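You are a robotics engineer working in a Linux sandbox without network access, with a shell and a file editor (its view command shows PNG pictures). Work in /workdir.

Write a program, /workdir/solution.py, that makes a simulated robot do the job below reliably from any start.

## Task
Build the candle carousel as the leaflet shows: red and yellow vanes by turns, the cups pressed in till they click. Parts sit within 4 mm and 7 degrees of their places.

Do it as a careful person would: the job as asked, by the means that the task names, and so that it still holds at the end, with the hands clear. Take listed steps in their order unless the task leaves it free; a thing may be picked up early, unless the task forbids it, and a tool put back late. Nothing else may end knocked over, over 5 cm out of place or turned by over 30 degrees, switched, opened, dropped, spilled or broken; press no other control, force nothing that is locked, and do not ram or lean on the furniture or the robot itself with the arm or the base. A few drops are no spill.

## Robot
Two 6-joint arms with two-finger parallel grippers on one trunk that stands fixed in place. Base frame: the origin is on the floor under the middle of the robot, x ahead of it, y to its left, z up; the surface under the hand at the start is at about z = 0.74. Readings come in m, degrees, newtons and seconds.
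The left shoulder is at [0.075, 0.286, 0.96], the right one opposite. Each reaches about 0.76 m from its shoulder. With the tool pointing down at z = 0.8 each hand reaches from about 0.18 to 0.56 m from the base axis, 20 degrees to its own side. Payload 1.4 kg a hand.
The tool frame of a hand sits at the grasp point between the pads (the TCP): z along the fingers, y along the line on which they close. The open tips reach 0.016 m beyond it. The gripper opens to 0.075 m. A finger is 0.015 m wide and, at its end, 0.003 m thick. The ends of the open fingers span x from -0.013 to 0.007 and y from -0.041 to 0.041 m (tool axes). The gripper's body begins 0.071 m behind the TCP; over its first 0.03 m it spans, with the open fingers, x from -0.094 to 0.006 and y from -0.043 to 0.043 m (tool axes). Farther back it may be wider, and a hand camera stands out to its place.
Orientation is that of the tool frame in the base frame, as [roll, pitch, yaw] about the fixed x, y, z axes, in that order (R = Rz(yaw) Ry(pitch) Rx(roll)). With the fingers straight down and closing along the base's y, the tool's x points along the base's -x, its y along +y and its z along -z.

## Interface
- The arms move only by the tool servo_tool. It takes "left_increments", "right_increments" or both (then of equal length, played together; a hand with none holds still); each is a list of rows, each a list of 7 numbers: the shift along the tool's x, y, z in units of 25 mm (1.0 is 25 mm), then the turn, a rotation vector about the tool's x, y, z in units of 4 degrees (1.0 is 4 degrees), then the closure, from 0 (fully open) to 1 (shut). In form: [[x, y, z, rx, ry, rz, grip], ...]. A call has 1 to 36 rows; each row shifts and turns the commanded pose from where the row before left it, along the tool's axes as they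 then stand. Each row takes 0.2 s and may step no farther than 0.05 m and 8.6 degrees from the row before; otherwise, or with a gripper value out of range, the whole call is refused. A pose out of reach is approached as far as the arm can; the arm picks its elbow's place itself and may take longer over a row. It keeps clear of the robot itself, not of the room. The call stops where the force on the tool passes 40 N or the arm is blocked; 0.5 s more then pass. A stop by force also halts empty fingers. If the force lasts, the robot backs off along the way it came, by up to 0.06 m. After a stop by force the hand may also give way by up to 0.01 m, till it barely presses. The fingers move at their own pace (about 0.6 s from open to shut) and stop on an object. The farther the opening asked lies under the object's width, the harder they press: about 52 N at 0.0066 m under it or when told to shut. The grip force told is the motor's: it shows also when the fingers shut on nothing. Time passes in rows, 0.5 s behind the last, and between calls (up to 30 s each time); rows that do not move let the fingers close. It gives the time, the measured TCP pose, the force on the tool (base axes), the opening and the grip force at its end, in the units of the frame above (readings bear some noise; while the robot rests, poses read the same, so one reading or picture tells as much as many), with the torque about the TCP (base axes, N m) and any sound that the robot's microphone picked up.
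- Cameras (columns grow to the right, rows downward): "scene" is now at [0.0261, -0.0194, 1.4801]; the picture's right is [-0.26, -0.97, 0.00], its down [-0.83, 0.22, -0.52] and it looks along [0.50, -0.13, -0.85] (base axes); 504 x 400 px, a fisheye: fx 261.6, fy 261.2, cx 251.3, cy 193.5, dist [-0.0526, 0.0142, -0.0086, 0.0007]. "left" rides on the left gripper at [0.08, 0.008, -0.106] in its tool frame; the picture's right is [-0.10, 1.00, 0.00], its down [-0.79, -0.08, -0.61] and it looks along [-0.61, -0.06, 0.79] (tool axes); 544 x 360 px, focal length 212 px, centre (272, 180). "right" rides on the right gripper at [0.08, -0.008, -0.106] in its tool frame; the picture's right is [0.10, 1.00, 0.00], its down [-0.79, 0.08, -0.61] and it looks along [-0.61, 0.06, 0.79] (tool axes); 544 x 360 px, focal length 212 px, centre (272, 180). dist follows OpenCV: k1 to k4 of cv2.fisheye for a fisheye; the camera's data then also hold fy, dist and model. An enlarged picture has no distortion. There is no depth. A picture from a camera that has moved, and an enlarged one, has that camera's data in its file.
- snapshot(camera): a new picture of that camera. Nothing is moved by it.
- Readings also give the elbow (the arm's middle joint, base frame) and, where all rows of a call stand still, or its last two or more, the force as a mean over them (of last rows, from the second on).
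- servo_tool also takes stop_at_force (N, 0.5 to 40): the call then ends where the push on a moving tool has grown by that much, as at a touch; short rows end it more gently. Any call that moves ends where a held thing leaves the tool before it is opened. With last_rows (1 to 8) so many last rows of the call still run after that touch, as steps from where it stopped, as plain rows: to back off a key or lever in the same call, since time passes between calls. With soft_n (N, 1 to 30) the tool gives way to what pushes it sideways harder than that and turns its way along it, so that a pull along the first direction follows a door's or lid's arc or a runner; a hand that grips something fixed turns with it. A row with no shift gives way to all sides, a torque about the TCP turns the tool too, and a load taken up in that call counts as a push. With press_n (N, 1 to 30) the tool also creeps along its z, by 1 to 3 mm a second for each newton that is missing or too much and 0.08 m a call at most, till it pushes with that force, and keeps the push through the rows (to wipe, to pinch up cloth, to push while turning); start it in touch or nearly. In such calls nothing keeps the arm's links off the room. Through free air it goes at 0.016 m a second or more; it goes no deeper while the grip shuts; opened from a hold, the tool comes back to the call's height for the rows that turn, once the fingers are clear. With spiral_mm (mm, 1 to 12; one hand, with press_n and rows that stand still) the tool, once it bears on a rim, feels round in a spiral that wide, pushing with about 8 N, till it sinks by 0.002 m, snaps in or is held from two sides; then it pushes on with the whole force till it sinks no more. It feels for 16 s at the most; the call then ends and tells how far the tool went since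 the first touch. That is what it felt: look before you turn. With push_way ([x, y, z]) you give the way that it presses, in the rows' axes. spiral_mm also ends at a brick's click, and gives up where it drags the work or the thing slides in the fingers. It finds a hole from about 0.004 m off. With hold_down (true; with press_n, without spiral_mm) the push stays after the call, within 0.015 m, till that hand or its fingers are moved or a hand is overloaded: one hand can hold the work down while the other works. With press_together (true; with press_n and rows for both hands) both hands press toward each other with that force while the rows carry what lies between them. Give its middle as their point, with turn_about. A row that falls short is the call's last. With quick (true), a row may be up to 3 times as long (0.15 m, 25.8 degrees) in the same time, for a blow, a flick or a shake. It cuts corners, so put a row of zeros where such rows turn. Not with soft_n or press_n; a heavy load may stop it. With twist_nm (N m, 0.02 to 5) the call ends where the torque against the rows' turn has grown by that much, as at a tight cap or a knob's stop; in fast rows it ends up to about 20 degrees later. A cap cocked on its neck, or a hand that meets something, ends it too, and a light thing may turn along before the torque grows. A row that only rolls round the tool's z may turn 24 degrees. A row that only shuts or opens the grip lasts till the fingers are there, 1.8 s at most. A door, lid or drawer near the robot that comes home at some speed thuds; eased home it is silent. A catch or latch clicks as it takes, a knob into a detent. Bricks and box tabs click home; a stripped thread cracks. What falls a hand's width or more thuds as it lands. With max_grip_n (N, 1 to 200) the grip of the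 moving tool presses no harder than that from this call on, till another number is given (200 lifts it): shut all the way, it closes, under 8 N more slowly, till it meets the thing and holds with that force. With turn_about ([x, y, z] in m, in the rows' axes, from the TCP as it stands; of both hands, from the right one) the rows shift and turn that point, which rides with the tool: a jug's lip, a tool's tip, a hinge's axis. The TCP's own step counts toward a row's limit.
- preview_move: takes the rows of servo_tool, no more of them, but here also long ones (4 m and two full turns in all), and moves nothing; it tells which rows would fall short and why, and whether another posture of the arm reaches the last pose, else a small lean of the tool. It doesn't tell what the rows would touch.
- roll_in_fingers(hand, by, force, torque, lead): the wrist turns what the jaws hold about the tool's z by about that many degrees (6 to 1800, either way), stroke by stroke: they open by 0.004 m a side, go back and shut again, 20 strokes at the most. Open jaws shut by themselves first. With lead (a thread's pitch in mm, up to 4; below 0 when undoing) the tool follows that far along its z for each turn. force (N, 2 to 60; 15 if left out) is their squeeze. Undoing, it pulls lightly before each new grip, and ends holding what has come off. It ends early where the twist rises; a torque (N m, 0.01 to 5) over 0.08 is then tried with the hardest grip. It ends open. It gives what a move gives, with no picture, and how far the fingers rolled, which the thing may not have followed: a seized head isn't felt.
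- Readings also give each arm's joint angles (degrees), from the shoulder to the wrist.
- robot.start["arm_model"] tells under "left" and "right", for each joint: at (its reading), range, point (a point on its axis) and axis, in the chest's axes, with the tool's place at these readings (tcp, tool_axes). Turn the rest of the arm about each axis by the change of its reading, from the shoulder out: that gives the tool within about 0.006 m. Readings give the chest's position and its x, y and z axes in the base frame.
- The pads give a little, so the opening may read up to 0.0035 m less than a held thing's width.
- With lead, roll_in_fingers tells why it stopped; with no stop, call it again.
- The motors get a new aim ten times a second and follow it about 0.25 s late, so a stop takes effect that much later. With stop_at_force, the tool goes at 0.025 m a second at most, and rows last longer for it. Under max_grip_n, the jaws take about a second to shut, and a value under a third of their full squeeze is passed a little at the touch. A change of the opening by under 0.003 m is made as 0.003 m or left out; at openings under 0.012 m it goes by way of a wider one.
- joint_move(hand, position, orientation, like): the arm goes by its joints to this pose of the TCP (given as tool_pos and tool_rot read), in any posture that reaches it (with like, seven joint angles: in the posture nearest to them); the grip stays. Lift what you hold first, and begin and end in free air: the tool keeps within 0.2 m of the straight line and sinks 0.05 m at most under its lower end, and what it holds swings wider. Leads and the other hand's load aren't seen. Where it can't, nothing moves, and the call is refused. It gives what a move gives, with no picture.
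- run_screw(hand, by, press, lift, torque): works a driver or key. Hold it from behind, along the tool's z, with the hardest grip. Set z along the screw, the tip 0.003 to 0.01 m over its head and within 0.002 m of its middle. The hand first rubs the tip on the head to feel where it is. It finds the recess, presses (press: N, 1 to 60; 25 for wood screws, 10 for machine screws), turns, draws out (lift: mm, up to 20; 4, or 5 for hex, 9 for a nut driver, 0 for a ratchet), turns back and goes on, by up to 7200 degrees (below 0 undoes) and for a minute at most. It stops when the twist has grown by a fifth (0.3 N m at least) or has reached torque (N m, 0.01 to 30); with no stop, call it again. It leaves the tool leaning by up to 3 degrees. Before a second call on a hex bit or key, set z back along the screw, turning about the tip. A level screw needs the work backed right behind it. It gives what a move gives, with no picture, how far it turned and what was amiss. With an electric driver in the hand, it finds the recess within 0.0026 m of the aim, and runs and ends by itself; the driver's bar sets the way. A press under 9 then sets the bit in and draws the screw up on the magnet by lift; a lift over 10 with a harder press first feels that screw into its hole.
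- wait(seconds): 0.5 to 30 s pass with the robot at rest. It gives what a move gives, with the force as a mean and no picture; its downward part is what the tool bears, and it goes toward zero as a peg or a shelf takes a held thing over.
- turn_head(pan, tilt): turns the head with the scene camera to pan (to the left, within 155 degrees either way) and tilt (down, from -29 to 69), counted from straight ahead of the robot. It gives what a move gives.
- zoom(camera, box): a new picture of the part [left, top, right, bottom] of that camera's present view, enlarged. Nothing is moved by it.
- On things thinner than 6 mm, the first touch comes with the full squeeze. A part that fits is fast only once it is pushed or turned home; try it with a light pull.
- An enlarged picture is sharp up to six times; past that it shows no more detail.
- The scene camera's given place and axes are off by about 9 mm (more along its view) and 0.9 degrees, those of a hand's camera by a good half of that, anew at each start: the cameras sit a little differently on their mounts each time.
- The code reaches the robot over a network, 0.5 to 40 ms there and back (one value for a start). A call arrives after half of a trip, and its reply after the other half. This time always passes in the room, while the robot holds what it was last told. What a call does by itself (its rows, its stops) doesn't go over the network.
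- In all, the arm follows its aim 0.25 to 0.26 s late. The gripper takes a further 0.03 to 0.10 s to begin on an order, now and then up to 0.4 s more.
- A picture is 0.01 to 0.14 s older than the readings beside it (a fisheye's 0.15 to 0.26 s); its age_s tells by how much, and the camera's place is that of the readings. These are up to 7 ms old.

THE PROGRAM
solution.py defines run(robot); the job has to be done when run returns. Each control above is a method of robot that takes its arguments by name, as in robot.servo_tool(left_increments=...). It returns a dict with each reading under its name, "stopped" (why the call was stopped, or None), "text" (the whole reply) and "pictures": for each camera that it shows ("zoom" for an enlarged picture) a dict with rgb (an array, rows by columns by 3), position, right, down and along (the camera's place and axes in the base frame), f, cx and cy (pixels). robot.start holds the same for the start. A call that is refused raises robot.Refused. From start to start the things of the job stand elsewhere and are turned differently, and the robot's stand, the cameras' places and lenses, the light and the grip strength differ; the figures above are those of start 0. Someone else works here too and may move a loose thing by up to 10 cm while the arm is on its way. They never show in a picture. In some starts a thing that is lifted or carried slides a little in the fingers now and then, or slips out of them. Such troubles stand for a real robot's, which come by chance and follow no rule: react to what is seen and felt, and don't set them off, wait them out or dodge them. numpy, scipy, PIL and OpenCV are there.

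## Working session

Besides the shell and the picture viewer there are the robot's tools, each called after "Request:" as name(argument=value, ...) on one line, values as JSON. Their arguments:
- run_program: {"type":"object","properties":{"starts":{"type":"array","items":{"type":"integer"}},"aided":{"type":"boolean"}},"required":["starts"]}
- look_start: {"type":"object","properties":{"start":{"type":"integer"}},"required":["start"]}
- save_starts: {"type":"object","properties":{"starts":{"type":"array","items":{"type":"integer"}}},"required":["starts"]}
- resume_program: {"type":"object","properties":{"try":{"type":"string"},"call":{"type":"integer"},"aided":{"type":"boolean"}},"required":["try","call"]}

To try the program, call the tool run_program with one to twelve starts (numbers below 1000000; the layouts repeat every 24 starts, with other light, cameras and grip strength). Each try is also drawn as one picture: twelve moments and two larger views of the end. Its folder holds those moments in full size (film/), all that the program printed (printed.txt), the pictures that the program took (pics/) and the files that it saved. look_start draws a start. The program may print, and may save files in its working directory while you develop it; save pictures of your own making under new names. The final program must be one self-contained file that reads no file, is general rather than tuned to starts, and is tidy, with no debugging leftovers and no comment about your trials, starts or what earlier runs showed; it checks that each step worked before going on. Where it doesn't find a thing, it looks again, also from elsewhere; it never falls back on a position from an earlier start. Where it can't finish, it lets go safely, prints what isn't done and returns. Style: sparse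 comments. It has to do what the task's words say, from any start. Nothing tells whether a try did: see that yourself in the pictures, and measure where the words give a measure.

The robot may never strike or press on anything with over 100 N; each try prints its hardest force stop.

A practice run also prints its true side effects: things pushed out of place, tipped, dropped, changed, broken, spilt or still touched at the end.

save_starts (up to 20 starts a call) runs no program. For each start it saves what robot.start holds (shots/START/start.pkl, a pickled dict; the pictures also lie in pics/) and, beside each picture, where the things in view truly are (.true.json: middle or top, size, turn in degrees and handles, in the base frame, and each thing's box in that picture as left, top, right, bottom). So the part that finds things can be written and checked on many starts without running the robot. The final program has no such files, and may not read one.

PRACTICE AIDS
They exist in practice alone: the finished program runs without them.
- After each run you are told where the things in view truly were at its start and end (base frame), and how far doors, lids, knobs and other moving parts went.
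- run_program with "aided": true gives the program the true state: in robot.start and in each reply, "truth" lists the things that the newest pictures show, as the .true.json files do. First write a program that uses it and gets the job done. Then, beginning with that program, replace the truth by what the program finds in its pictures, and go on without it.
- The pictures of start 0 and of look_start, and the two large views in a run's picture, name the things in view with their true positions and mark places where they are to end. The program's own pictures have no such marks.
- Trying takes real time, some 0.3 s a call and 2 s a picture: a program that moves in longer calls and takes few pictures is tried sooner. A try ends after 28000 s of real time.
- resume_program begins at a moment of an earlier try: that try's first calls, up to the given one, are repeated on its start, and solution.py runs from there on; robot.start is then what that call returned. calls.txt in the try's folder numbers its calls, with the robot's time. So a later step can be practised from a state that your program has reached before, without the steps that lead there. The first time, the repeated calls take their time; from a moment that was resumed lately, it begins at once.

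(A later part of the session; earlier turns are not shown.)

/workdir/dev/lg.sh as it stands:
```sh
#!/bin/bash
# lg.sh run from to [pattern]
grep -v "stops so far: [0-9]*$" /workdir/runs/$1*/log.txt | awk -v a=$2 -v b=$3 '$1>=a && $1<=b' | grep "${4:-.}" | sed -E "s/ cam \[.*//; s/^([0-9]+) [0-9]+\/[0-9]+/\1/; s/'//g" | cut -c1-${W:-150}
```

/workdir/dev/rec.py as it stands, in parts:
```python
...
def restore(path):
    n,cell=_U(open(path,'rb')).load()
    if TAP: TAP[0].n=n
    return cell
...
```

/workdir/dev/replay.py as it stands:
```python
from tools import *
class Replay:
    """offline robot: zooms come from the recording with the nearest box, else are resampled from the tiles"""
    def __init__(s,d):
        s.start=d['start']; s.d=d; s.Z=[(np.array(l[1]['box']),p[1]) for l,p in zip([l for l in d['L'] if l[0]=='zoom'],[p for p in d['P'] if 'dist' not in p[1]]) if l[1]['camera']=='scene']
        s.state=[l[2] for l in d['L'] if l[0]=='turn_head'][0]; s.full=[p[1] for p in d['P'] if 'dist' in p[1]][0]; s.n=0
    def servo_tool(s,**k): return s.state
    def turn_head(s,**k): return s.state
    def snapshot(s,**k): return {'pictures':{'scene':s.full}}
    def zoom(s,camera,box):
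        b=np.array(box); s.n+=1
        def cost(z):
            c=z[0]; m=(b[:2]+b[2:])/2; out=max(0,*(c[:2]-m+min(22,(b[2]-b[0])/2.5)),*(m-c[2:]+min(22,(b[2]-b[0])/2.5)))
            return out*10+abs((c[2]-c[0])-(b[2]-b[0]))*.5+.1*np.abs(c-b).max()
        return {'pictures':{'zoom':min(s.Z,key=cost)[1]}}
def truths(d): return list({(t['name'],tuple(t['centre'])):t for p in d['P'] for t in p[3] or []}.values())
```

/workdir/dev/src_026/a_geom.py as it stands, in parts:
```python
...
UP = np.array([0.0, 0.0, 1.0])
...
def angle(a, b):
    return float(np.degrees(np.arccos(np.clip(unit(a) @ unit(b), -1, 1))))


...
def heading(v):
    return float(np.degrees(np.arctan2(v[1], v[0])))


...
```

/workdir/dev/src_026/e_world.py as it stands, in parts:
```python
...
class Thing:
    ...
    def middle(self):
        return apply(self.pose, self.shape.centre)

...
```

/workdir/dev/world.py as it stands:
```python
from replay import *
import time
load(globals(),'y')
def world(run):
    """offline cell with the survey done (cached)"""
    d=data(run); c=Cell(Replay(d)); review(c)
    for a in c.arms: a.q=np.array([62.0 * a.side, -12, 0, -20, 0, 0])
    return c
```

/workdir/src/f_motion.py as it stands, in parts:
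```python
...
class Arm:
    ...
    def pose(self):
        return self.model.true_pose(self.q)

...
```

```bash
cd /workdir; W=170 dev/lg.sh 026_start12 0 99999 'TROUBLE\|changed\|board moved\|ROUTE pumpkin' | head -40; echo; W=170 dev/lg.sh 026_start19 0 99999 'TROUBLE\|changed\|board moved\|SLEW' | head -60; ls runs/026_start12 | grep -v '^[ok][0-9]\|^ck' 
```

```text
126 ROUTE pumpkin 1.23 loose right 0.47 [-4.4 5.3 32.8]  right 0.76 0 lean 50.16 50.07
142 ROUTE pumpkin 0.65 held right 0.00 [-2.4 3.4 32.0]  right 0.65 0 lean 50.00 51.76
177 ROUTE pumpkin 1.40 loose left 0.64 [-5.7 1.0 33.9]  left 0.77 0 lean 40.08 40.07
179 TROUBLE the pumpkin isnt where it was
186 ROUTE pumpkin 2.92 loose right 1.87 [0.0 7.8 31.5]  right 1.05 0 lean 9.77 60.19
199 ROUTE pumpkin 0.85 held right 0.00 [0.0 8.1 32.5]  right 0.85 0 lean 14.12 60.62
235 TROUBLE there is no way to bring the pumpkin to its place
240 TROUBLE there is no way to bring the pumpkin to its place
245 TROUBLE there is no way to bring the pumpkin to its place
250 TROUBLE there is no way to bring the pumpkin to its place
659 board moved 0.75 [-4.1 1.0 0.0 -0.0 -0.0 1.9]
660 changed yellow vane

132 TROUBLE the pumpkin isnt where it was
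195 TROUBLE the pumpkin isnt where it was
447 TROUBLE the right hand was stopped (stopped in row 3 (right hand): the force on the tool passed its limit at 40 N (the readings are from after the stop); the commande
706 TROUBLE the right arm was stopped on its way (stopped in row 13 (right hand): the arm was blocked; the commanded pose is now the measured one)
714 changed yellow vane
1095 changed yellow vane
1112 changed yellow vane
1125 TROUBLE the pumpkin isnt where it was
1135 TROUBLE there is no way to bring the pumpkin to its place
1273 TROUBLE the yellow vane doesnt sit right
1281 changed pumpkin
1301 changed yellow vane
1319 changed yellow vane
1335 TROUBLE there is no way to bring the yellow vane to its place
1342 TROUBLE there is no way to bring the yellow vane to its place
1348 TROUBLE there is no way to bring the yellow vane to its place
1354 TROUBLE there is no way to bring the yellow vane to its place
calls.txt
data.pkl
film
film.png
log.txt
pics
printed.txt
solution.py
```

```bash
cd /workdir; cat dev/t_far.py | head -40; ls shots | tr '\n' ' '
```

```text
from world import *
import pickle
for s in range(12):
    T={}
    for f in glob.glob('/workdir/runs/01[234]_start%d/data.pkl'%s):
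        d=pickle.load(open(f,'rb'))
        for t in (truths(d) if 'P' in d else []): T[(t['name'],round(t['centre'][0],2),round(t['centre'][1],2))]=t
    if not T: continue
    m=ArmModel(d['start']['arm_model']['left'],frame(d['start']['chest position'])); root=m.root[:3,3]
    out=[]
    for t in T.values():
        c=np.array(t['centre']); r=np.hypot(c[0]-root[0],abs(c[1])-root[1])
        if (r>.6 or r<.3) and 'rack' not in t['name'] and 'leafl' not in t['name']: out.append('%s %.2f t%d'%(t['name'].replace(' leaf vane','V').replace('peg ',''),r,t['tilt']))
    print(s,out)
print(root,m.links,m.tool[:3,3],m.limits)
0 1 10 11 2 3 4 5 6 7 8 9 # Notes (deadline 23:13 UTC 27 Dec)
```

```bash
cd /workdir; cat runs/026_start12/printed.txt | tail -12 | cut -c1-400; W=200 dev/lg.sh 026_start12 165 240 | grep -v "TEXT\|enter\|bear\|over\|misfit" | head -40; cat > /tmp/t.py <<'E'
import sys; sys.path.insert(0,'/workdir/dev')
from world import *
for run,n in (('026_start12',235),('026_start19',1135),('026_start19',1335)):
    fs=sorted(glob.glob('/workdir/runs/%s/ck*.pkl'%run))
    for f in (fs[0],[f for f in fs if int(f[-8:-4])<=n][-1]):
        c=restore(f); print(f[-25:])
        for t in c.things:
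            if t.state!='set' and ('pump' in t.name or 'board' in t.name or 'yellow' in t.name and run[-1]=='9' or t.name in('base','leaflet')): print('  ',t.name,t.state,(t.middle()*1000).round(),round(heading(t.pose[:,0])),round(angle(t.pose[:3,2],UP)),bool(t.holder))
E
python3 /tmp/t.py
```

```text
the pumpkin isn't where it was
there is no way to bring the pumpkin to its place
there is no way to bring the pumpkin to its place
there is no way to bring the pumpkin to its place
there is no way to bring the pumpkin to its place
{'turntable': 1, 'pumpkin': 2, 'cup': 3, 'candle': 3, 'hub': 1, 'red vane': 3, 'yellow vane': 3} cpu 255
170 observe [turntable, pumpkin] [0.42 0.63 0.53 0.62] 0 [1.3 2.5 0.7 -0.8 -0.1 1.4] [1.6 2.0 1.8 -1.5 -0.0 -1.2]
170 final 0.50 0.58 0.75 [0.49 0.59] None
176 carousel [0.83 0.75 0.71] [0.47 0.03] [78.1, 118.1]
177 CHECKPOINT 177 
177 ROUTE pumpkin 1.40 loose left 0.64 [-5.7 1.0 33.9]  left 0.77 0 lean 40.08 40.07
179 closer pumpkin 0.04 [31.6 -11.7 7.2 34.9 -78.2 -103.2]
179 TROUBLE the pumpkin isnt where it was
184 carousel [0.82 0.75 0.71] [0.47 0.03] [78.2, 118.1]
184 seated? pumpkin 0.03 95
184 seated? pumpkin 0.07 27
186 CHECKPOINT 186 
186 ROUTE pumpkin 2.92 loose right 1.87 [0.0 7.8 31.5]  right 1.05 0 lean 9.77 60.19
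188 closer pumpkin 0.80 [-1.8 -1.4 3.3 2.6 3.9 1.1]
193 at grasp [0.35 0.25 -0.14 0.20 0.21 0.26]
194 closed pumpkin 32.20 32.60 24.10
198 load 0.81 [0.9 -0.8 0.5 1.0 0.4 -0.9] 32.20
199 CHECKPOINT 199 
199 ROUTE pumpkin 0.85 held right 0.00 [0.0 8.1 32.5]  right 0.85 0 lean 14.12 60.62
206 observe [turntable, pumpkin] [0.52 0.61 0.58 0.63] 0 [-3.4 0.7 2.4 -0.4 -0.1 -0.3] [1.4 -0.5 0.3 -0.6 -2.4 -0.3]
210 observe [turntable, pumpkin] [0.53 0.60 0.58 0.61] 0 [-0.12 0.12 0.14 0.03 0.08 0.11] [-0.05 -0.08 0.12 -0.18 -0.03 -0.18]
219 down 1.43 0.70 0.86 F [0.1 -1.6 1.3]
222 observe [turntable, pumpkin] [0.53 0.50 0.55 0.54] 0 [-0.2 -0.4 -0.7 -0.3 -0.3 1.0] [-0.32 0.05 -0.11 -0.05 0.51 -0.06]
228 observe [turntable, pumpkin] [0.54 0.67 0.56 0.70] 0 [0.8 0.1 1.4 0.2 0.4 0.7] [-0.1 0.3 2.4 0.9 0.6 -0.5]
228 final 0.61 0.77 0.76 [0.53 0.66] None
234 carousel [0.82 0.73 0.70 0.78] [0.47 0.03] [78.1, 119.4]
235 CHECKPOINT 235 
235 TROUBLE there is no way to bring the pumpkin to its place
239 carousel [0.82 0.73 0.70 0.77] [0.47 0.03] [78.1, 119.4]
240 CHECKPOINT 240 
240 TROUBLE there is no way to bring the pumpkin to its place
ns/026_start12/ck0068.pkl
   base scenery [465.0  33.0 790.0] 78 0 False
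   board scenery [488.0 333.0 750.0] 1 0 False
   board scenery [ 553.0 -244.0  750.0] 0 0 False
   leaflet scenery [771.0 265.0 870.0] 0 0 False
   pumpkin loose [ 459.0 -176.0  764.0] -5 0 False
   pumpkin loose [ 782.0 -230.0  764.0] -1 0 False
   pumpkin loose [ 554.0 -474.0  764.0] 1 0 False
ns/026_start12/ck0235.pkl
   base scenery [465.0  33.0 790.0] 78 0 False
   board scenery [488.0 333.0 750.0] 1 0 False
   board scenery [ 553.0 -244.0  750.0] 0 0 False
   leaflet scenery [771.0 265.0 870.0] 0 0 False
   pumpkin loose [ 782.0 -230.0  764.0] -1 0 False
ns/026_start19/ck0070.pkl
   base scenery [534.0 -11.0 790.0] -1 0 False
   board scenery [488.0 300.0 750.0] 1 0 False
   board scenery [ 534.0 -299.0  750.0] 0 0 False
   leaflet scenery [854.0 292.0 870.0] 1 0 False
   pumpkin loose [ 318.0 -154.0  764.0] 0 0 False
   pumpkin loose [ 362.0 -361.0  764.0] 5 0 False
   pumpkin loose [ 490.0 -527.0  764.0] -3 0 False
   yellow vane loose [ 806.0 -343.0  748.0] -142 43 False
   yellow vane loose [ 615.0 -224.0  764.0] 0 2 True
   yellow vane loose [579.0 226.0 765.0] 1 4 True
ns/026_start19/ck1131.pkl
   base scenery [534.0 -10.0 790.0] -1 0 False
   board scenery [488.0 300.0 750.0] 1 0 False
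   board scenery [ 534.0 -299.0  750.0] 0 0 False
   leaflet scenery [854.0 292.0 870.0] 1 0 False
   yellow vane loose [ 806.0 -343.0  748.0] -142 43 False
   yellow vane loose [579.0 226.0 765.0] 1 4 True
   yellow vane loose [ 650.0 -189.0  757.0] -69 23 False
ns/026_start19/ck0070.pkl
   base scenery [534.0 -11.0 790.0] -1 0 False
   board scenery [488.0 300.0 750.0] 1 0 False
   board scenery [ 534.0 -299.0  750.0] 0 0 False
   leaflet scenery [854.0 292.0 870.0] 1 0 False
   pumpkin loose [ 318.0 -154.0  764.0] 0 0 False
   pumpkin loose [ 362.0 -361.0  764.0] 5 0 False
   pumpkin loose [ 490.0 -527.0  764.0] -3 0 False
   yellow vane loose [ 806.0 -343.0  748.0] -142 43 False
   yellow vane loose [ 615.0 -224.0  764.0] 0 2 True
   yellow vane loose [579.0 226.0 765.0] 1 4 True
ns/026_start19/ck1335.pkl
   base scenery [534.0 -10.0 790.0] -1 0 False
   board scenery [488.0 300.0 750.0] 1 0 False
   board scenery [ 534.0 -299.0  750.0] 0 0 False
   leaflet scenery [854.0 292.0 870.0] 1 0 False
   yellow vane loose [ 806.0 -343.0  748.0] -142 43 False
   yellow vane held [ 652.0 -197.0  783.0] -87 12 False
```

```bash
cd /workdir; cat dev/x_drag.py; grep -l "def run" runs/*/solution.py | xargs grep -l "DRAG\|def drag" ; 
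```

```text
def run(robot):
    robot=Tap(robot)
    try:
        c=Cell(robot); persist(get_ready,c)
        for t in sorted([t for t in c.named('vane','loose') if not t.holder],key=lambda t:-t.middle()[0])[:3]:
            if t not in c.things: continue
            s=best_drag(c,t)
            note('DRAG',t.name,t.middle(),heading(t.pose[:,0]),s and (s.arm.hand,s.cost,s.target,angle(s.tool[:3,2],-UP)),true_of(t.name,t.middle()))
            if s:
                goal=t.middle()+s.target
                try: drag(c,s,t)
                except Trouble as e: note('TROUBLE',e); recover(c)
                note('AFTER',goal,true_of(t.name,goal),[(x.middle(),heading(x.pose[:,0])) for x in c.named(t.name,'loose') if not x.holder])
        finish(c)
    finally: robot.save()
runs/024_start11/solution.py
runs/024_start3/solution.py
runs/024_start7/solution.py
runs/024_start8/solution.py
```

```bash
cd /workdir; cat > /tmp/t.py <<'E'
import sys; sys.path.insert(0,'/workdir/dev')
from world import *
seen=set()
for d in sorted(glob.glob('/workdir/runs/0[12]*_start*'))[::-1]:
    s=int(d.split('start')[1]); fs=sorted(glob.glob(d+'/ck*.pkl'))
    if s%24 in seen or not fs or int(fs[0][-8:-4])>110: continue
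    try: c=restore(fs[0])
    except Exception as e: continue
    seen.add(s%24); out=[]
    for t in c.things:
        if t.state=='loose' and not t.holder:
            m=t.middle(); out.append('%s(%.2f,%.2f)r%.2f t%d'%(t.name[:4],m[0],m[1],np.hypot(m[0]-.03,abs(m[1])-.3),angle(t.pose[:3,2],UP)))
    print(s,' '.join(out))
E
python3 /tmp/t.py | sort -n
```

```text
1 turn(0.30,-0.47)r0.31 t0 red (0.53,0.38)r0.50 t10 pump(0.34,-0.22)r0.32 t0 pump(0.27,-0.22)r0.26 t0 pump(0.31,-0.31)r0.28 t0 cup(0.25,0.42)r0.25 t0 cup(0.26,0.31)r0.23 t0 cup(0.27,0.19)r0.26 t0 hub(0.44,-0.51)r0.46 t0
2 turn(0.32,-0.40)r0.31 t0 red (0.56,0.50)r0.57 t78 pump(0.28,-0.10)r0.32 t0 pump(0.30,-0.17)r0.30 t0 pump(0.44,-0.39)r0.42 t0 yell(0.74,-0.31)r0.71 t41 yell(0.73,-0.09)r0.73 t42 cup(0.31,0.41)r0.30 t0 cup(0.28,0.33)r0.25 t0 hub(0.39,-0.19)r0.38 t0
3 turn(0.37,-0.33)r0.34 t0 red (0.50,0.57)r0.55 t43 pump(0.40,-0.19)r0.38 t0 pump(0.72,-0.29)r0.69 t0 pump(0.51,-0.36)r0.48 t0 yell(0.64,-0.38)r0.61 t42 cup(0.30,0.30)r0.27 t0 cup(0.33,0.50)r0.35 t0 cup(0.32,0.43)r0.32 t0 hub(0.32,-0.14)r0.33 t0
7 turn(0.39,-0.43)r0.38 t0 pump(0.37,-0.24)r0.34 t71 pump(0.55,-0.43)r0.54 t0 pump(0.69,-0.14)r0.68 t0 yell(0.71,-0.25)r0.68 t42 cup(0.33,0.28)r0.30 t0 cup(0.34,0.37)r0.32 t0 cup(0.36,0.53)r0.40 t0 hub(0.30,-0.19)r0.29 t0
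8 turn(0.37,-0.46)r0.38 t0 red (0.54,0.47)r0.54 t42 red (0.72,-0.26)r0.69 t43 pump(0.40,-0.21)r0.38 t0 pump(0.53,-0.46)r0.53 t0 yell(0.70,-0.15)r0.69 t42 yell(0.75,-0.40)r0.73 t52 cup(0.34,0.20)r0.33 t0 cup(0.43,0.30)r0.40 t41 cup(0.48,0.37)r0.46 t42 hub(0.31,-0.24)r0.28 t0
11 turn(0.35,-0.46)r0.36 t0 pump(0.37,-0.27)r0.35 t0 pump(0.31,-0.26)r0.28 t0 pump(0.50,-0.42)r0.48 t0 yell(0.69,-0.34)r0.66 t43 cup(0.29,0.37)r0.27 t0 cup(0.32,0.44)r0.33 t42 cup(0.30,0.21)r0.28 t0 hub(0.37,-0.18)r0.36 t0
12 turn(0.40,-0.30)r0.37 t0 red (0.58,0.51)r0.59 t42 pump(0.46,-0.18)r0.45 t0 pump(0.78,-0.23)r0.75 t0 pump(0.55,-0.47)r0.55 t0 yell(0.76,-0.34)r0.73 t41 cup(0.34,0.23)r0.31 t0 cup(0.37,0.34)r0.35 t41 cup(0.36,0.51)r0.39 t0 hub(0.38,-0.18)r0.38 t0
13 turn(0.35,-0.36)r0.33 t0 red (0.57,0.47)r0.57 t42 pump(0.43,-0.27)r0.41 t72 pump(0.35,-0.49)r0.37 t0 pump(0.52,-0.53)r0.54 t0 yell(0.59,-0.41)r0.57 t31 cup(0.32,0.35)r0.29 t0 cup(0.32,0.23)r0.29 t0 cup(0.38,0.44)r0.37 t0 hub(0.36,-0.21)r0.34 t0
14 turn(0.56,-0.48)r0.56 t0 red (0.53,0.48)r0.53 t43 pump(0.28,-0.16)r0.29 t0 pump(0.37,-0.13)r0.38 t0 pump(0.27,-0.39)r0.26 t0 yell(0.73,-0.09)r0.73 t42 cup(0.28,0.42)r0.28 t0 cup(0.29,0.34)r0.26 t0 cup(0.31,0.24)r0.29 t41 hub(0.34,-0.31)r0.31 t0
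15 turn(0.30,-0.36)r0.28 t0 red (0.55,0.49)r0.55 t42 pump(0.24,-0.10)r0.29 t0 pump(0.49,-0.39)r0.47 t0 pump(0.50,-0.46)r0.50 t0 yell(0.62,-0.36)r0.59 t43 cup(0.27,0.51)r0.32 t0 cup(0.24,0.32)r0.21 t0 cup(0.27,0.22)r0.25 t42 hub(0.30,-0.22)r0.29 t0
16 turn(0.51,-0.47)r0.51 t0 red (0.46,0.53)r0.49 t43 pump(0.24,-0.10)r0.29 t0 pump(0.30,-0.21)r0.29 t0 pump(0.36,-0.21)r0.34 t0 yell(0.73,-0.11)r0.72 t138 cup(0.30,0.35)r0.28 t0 cup(0.29,0.18)r0.29 t0 cup(0.31,0.47)r0.32 t0 hub(0.29,-0.37)r0.27 t0
17 turn(0.37,-0.28)r0.34 t0 pump(0.30,-0.11)r0.33 t0 pump(0.27,0.20)r0.26 t0 pump(0.71,-0.31)r0.68 t0 cup(0.29,0.36)r0.27 t0 cup(0.35,0.51)r0.38 t0 hub(0.40,-0.10)r0.42 t0
18 turn(0.31,-0.37)r0.29 t0 red (0.55,0.43)r0.54 t42 pump(0.28,-0.25)r0.25 t0 pump(0.27,-0.50)r0.32 t0 pump(0.45,-0.49)r0.46 t0 yell(0.56,-0.47)r0.56 t43 yell(0.74,-0.15)r0.72 t42 cup(0.24,0.32)r0.22 t0 cup(0.35,0.44)r0.35 t0 hub(0.28,-0.16)r0.29 t0
19 turn(0.36,-0.47)r0.38 t0 red (0.59,0.45)r0.58 t41 pump(0.32,-0.15)r0.32 t0 pump(0.36,-0.36)r0.34 t0 pump(0.49,-0.53)r0.51 t0 yell(0.81,-0.34)r0.78 t43 cup(0.35,0.24)r0.32 t0 cup(0.35,0.40)r0.34 t0 hub(0.36,-0.23)r0.33 t0
```

```bash
cd /workdir; for s in 3 7 8 11; do W=260 dev/lg.sh 024_start$s 0 9999 'DRAG\|AFTER\|TROUBLE\|press\|drag' | head -8; echo; done; grep -n "def drag" -A32 runs/024_start3/solution.py | head -60
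```

```text
67 DRAG yellow vane [0.64 -0.38 0.75] 12.16 (right, np.float64(0.18954535858275623), array([-0.0, -0.0,  0.0]), 45.00000000011461) ([0.638, -0.381, 0.747], 42, 12.0, [0.706, 0.787])
74 drag from [-1.6 1.7 0.2 0.3 0.6 0.5] [-0.4 -0.1 3.4] [-0.03 -0.04 0.00]
75 drag to [-2.7 -9.4 8.9 -0.7 0.4 -0.9] [3.1 1.1 0.5]
83 TROUBLE the yellow vane doesnt slide
87 AFTER [0.61 -0.43 0.75] ([0.634, -0.375, 0.747], 42, 14.0, [0.706, 0.787]) [(array([ 0.6, -0.4,  0.7]), 14.16693760670401)]
87 DRAG red vane [0.50 0.57 0.75] 161.02 (left, np.float64(0.19475902636190434), array([ 0.1, -0.0,  0.0]), 45.00000000011461) ([0.505, 0.574, 0.747], 42, 161.0, [0.706, 0.787])
96 drag from [1.9 0.1 -1.2 -0.5 -0.1 -0.0] [0.4 -0.8 3.3] [0.11 -0.04 0.00]
97 drag to [26.0 -6.7 12.4 -0.0 -5.1 -2.3] [-6.9 -0.4 6.0]

68 DRAG yellow vane [0.71 -0.25 0.75] 70.04 (right, np.float64(0.2797958742618393), array([-0.1, -0.1,  0.0]), 55.00000000008025) ([0.711, -0.259, 0.747], 42, 69.0, [0.706, 0.787])
75 drag from [-1.8 1.5 -0.6 0.2 1.1 0.1] [0.5 -0.7 2.9] [-0.09 -0.08 0.00]
76 drag to [4.5 -4.4 12.8 -0.7 -0.9 -0.4] [2.4 0.9 0.6]
84 AFTER [0.62 -0.33 0.75] ([0.662, -0.262, 0.748], 53, 47.0, [0.712, 0.784]) [(array([ 0.7, -0.3,  0.7]), 47.19777252661395)]

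97 DRAG yellow vane [0.75 -0.40 0.75] -138.65 None ([0.756, -0.388, 0.748], 53, -137.0, [0.712, 0.784])
97 DRAG red vane [0.72 -0.26 0.75] 31.59 (right, np.float64(0.49670919474204933), array([-0.0, -0.1,  0.0]), 45.00000000011461) ([0.724, -0.247, 0.747], 42, 33.0, [0.706, 0.787])
104 drag from [-1.4 0.0 -1.6 -0.1 0.2 0.1] [1.2 -0.8 2.7] [-0.04 -0.07 0.00]
105 drag to [1.4 -12.2 12.8 -1.5 -1.3 -1.3] [1.9 1.5 0.5]
113 AFTER [0.68 -0.33 0.75] ([0.685, -0.256, 0.747], 42, 31.0, [0.706, 0.787]) [(array([0.5, 0.5, 0.7]), 25.6247728365653), (array([ 0.7, -0.3,  0.7]), 30.011620347058223)]
113 DRAG yellow vane [0.70 -0.15 0.75] 103.13 (right, np.float64(0.29068735488186215), array([-0.0,  0.0,  0.0]), 55.00000000008025) ([0.701, -0.135, 0.747], 42, 104.0, [0.706, 0.787])
120 drag from [-1.7 -2.3 -1.6 -0.2 -0.7 -0.7] [-0.2 0.3 2.1] [-0.05 0.02 0.00]
121 drag to [2.0 3.0 13.2 0.4 -2.1 -0.5] [3.5 0.8 -0.4]

69 DRAG yellow vane [0.69 -0.34 0.75] 120.70 (right, np.float64(0.27217216549609907), array([-0.1, -0.1,  0.0]), 55.00000000008025) ([0.69, -0.34, 0.747], 42, 121.0, [0.706, 0.787])
76 drag from [1.0 -2.0 -0.0 -0.3 0.1 -0.3] [-1.5 0.7 2.4] [-0.06 -0.10 0.00]
77 drag to [6.5 -14.6 13.0 -2.2 -1.6 -1.9] [4.3 -0.5 -0.5]
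85 TROUBLE the yellow vane doesnt slide
89 AFTER [0.63 -0.45 0.75] ([0.687, -0.345, 0.747], 42, 122.0, [0.706, 0.787]) [(array([ 0.7, -0.3,  0.7]), 122.20590140808876)]

2483:def drag(cell, stance, thing):
2484-    """Presses shut fingertips lightly on a vane and slides it over the table."""
2485-    arm, way, planned = stance.arm, stance.target, thing.pose
2486-    arm.asked = 0.03
2487-    go(cell, arm, stance.tool @ shift(z=-BACK))
2488-    look_closer(cell, arm, thing)
2489-    moved = thing.middle() - apply(planned, thing.shape.centre)
2490-    if np.linalg.norm(moved) > 0.015:
2491-        return
2492-    toe = apply(thing.pose @ inv(planned) @ stance.tool, TOE)
2493-    tool, before = frame(toe, stance.tool[:3, :3]) @ frame(-TOE), thing.middle()
2494-    arm.asked = 0.0
2495-    arm.glide(shift(z=0.015) @ tool)
2496-    arm.reach(shift(z=0.01) @ tool, (2, 2, 4), tries=3)
2497-    arm.step(tool, force=-3 * UP)
2498-    note("drag from", gap(tool, arm.pose()) * MD, arm.force, way)  #D
2499-    arm.follow([arm.leg(shift(*way) @ arm.pose(), TOE)], -3 * UP)
2500-    note("drag to", gap(shift(*way) @ tool, arm.pose()) * MD, arm.force)  #D
2501-    arm.glide(shift(z=0.03) @ arm.pose(), 0.016)
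2502-    cell.forget(thing)
2503-    review(cell)
2504-    if any(np.linalg.norm(t.middle() - before) < 0.02 for t in cell.named(thing.name, "loose")):
2505-        raise Trouble(f"the {thing.name} doesn't slide")
2506-
2507-
2508-def above(arm, socket, height):
2509-    """The tool pose at which the load is so high above its seat."""
2510-    seat, part = socket.pose() @ shift(z=height), arm.load.pose
2511-    if arm.load.kind.family != "vane":
2512-        seat = frame(seat[:3, 3], swing(part[:3, 2], seat[:3, 2]) @ part[:3, :3])
2513-    return seat @ inv(arm.hold)
2514-
2515-
```

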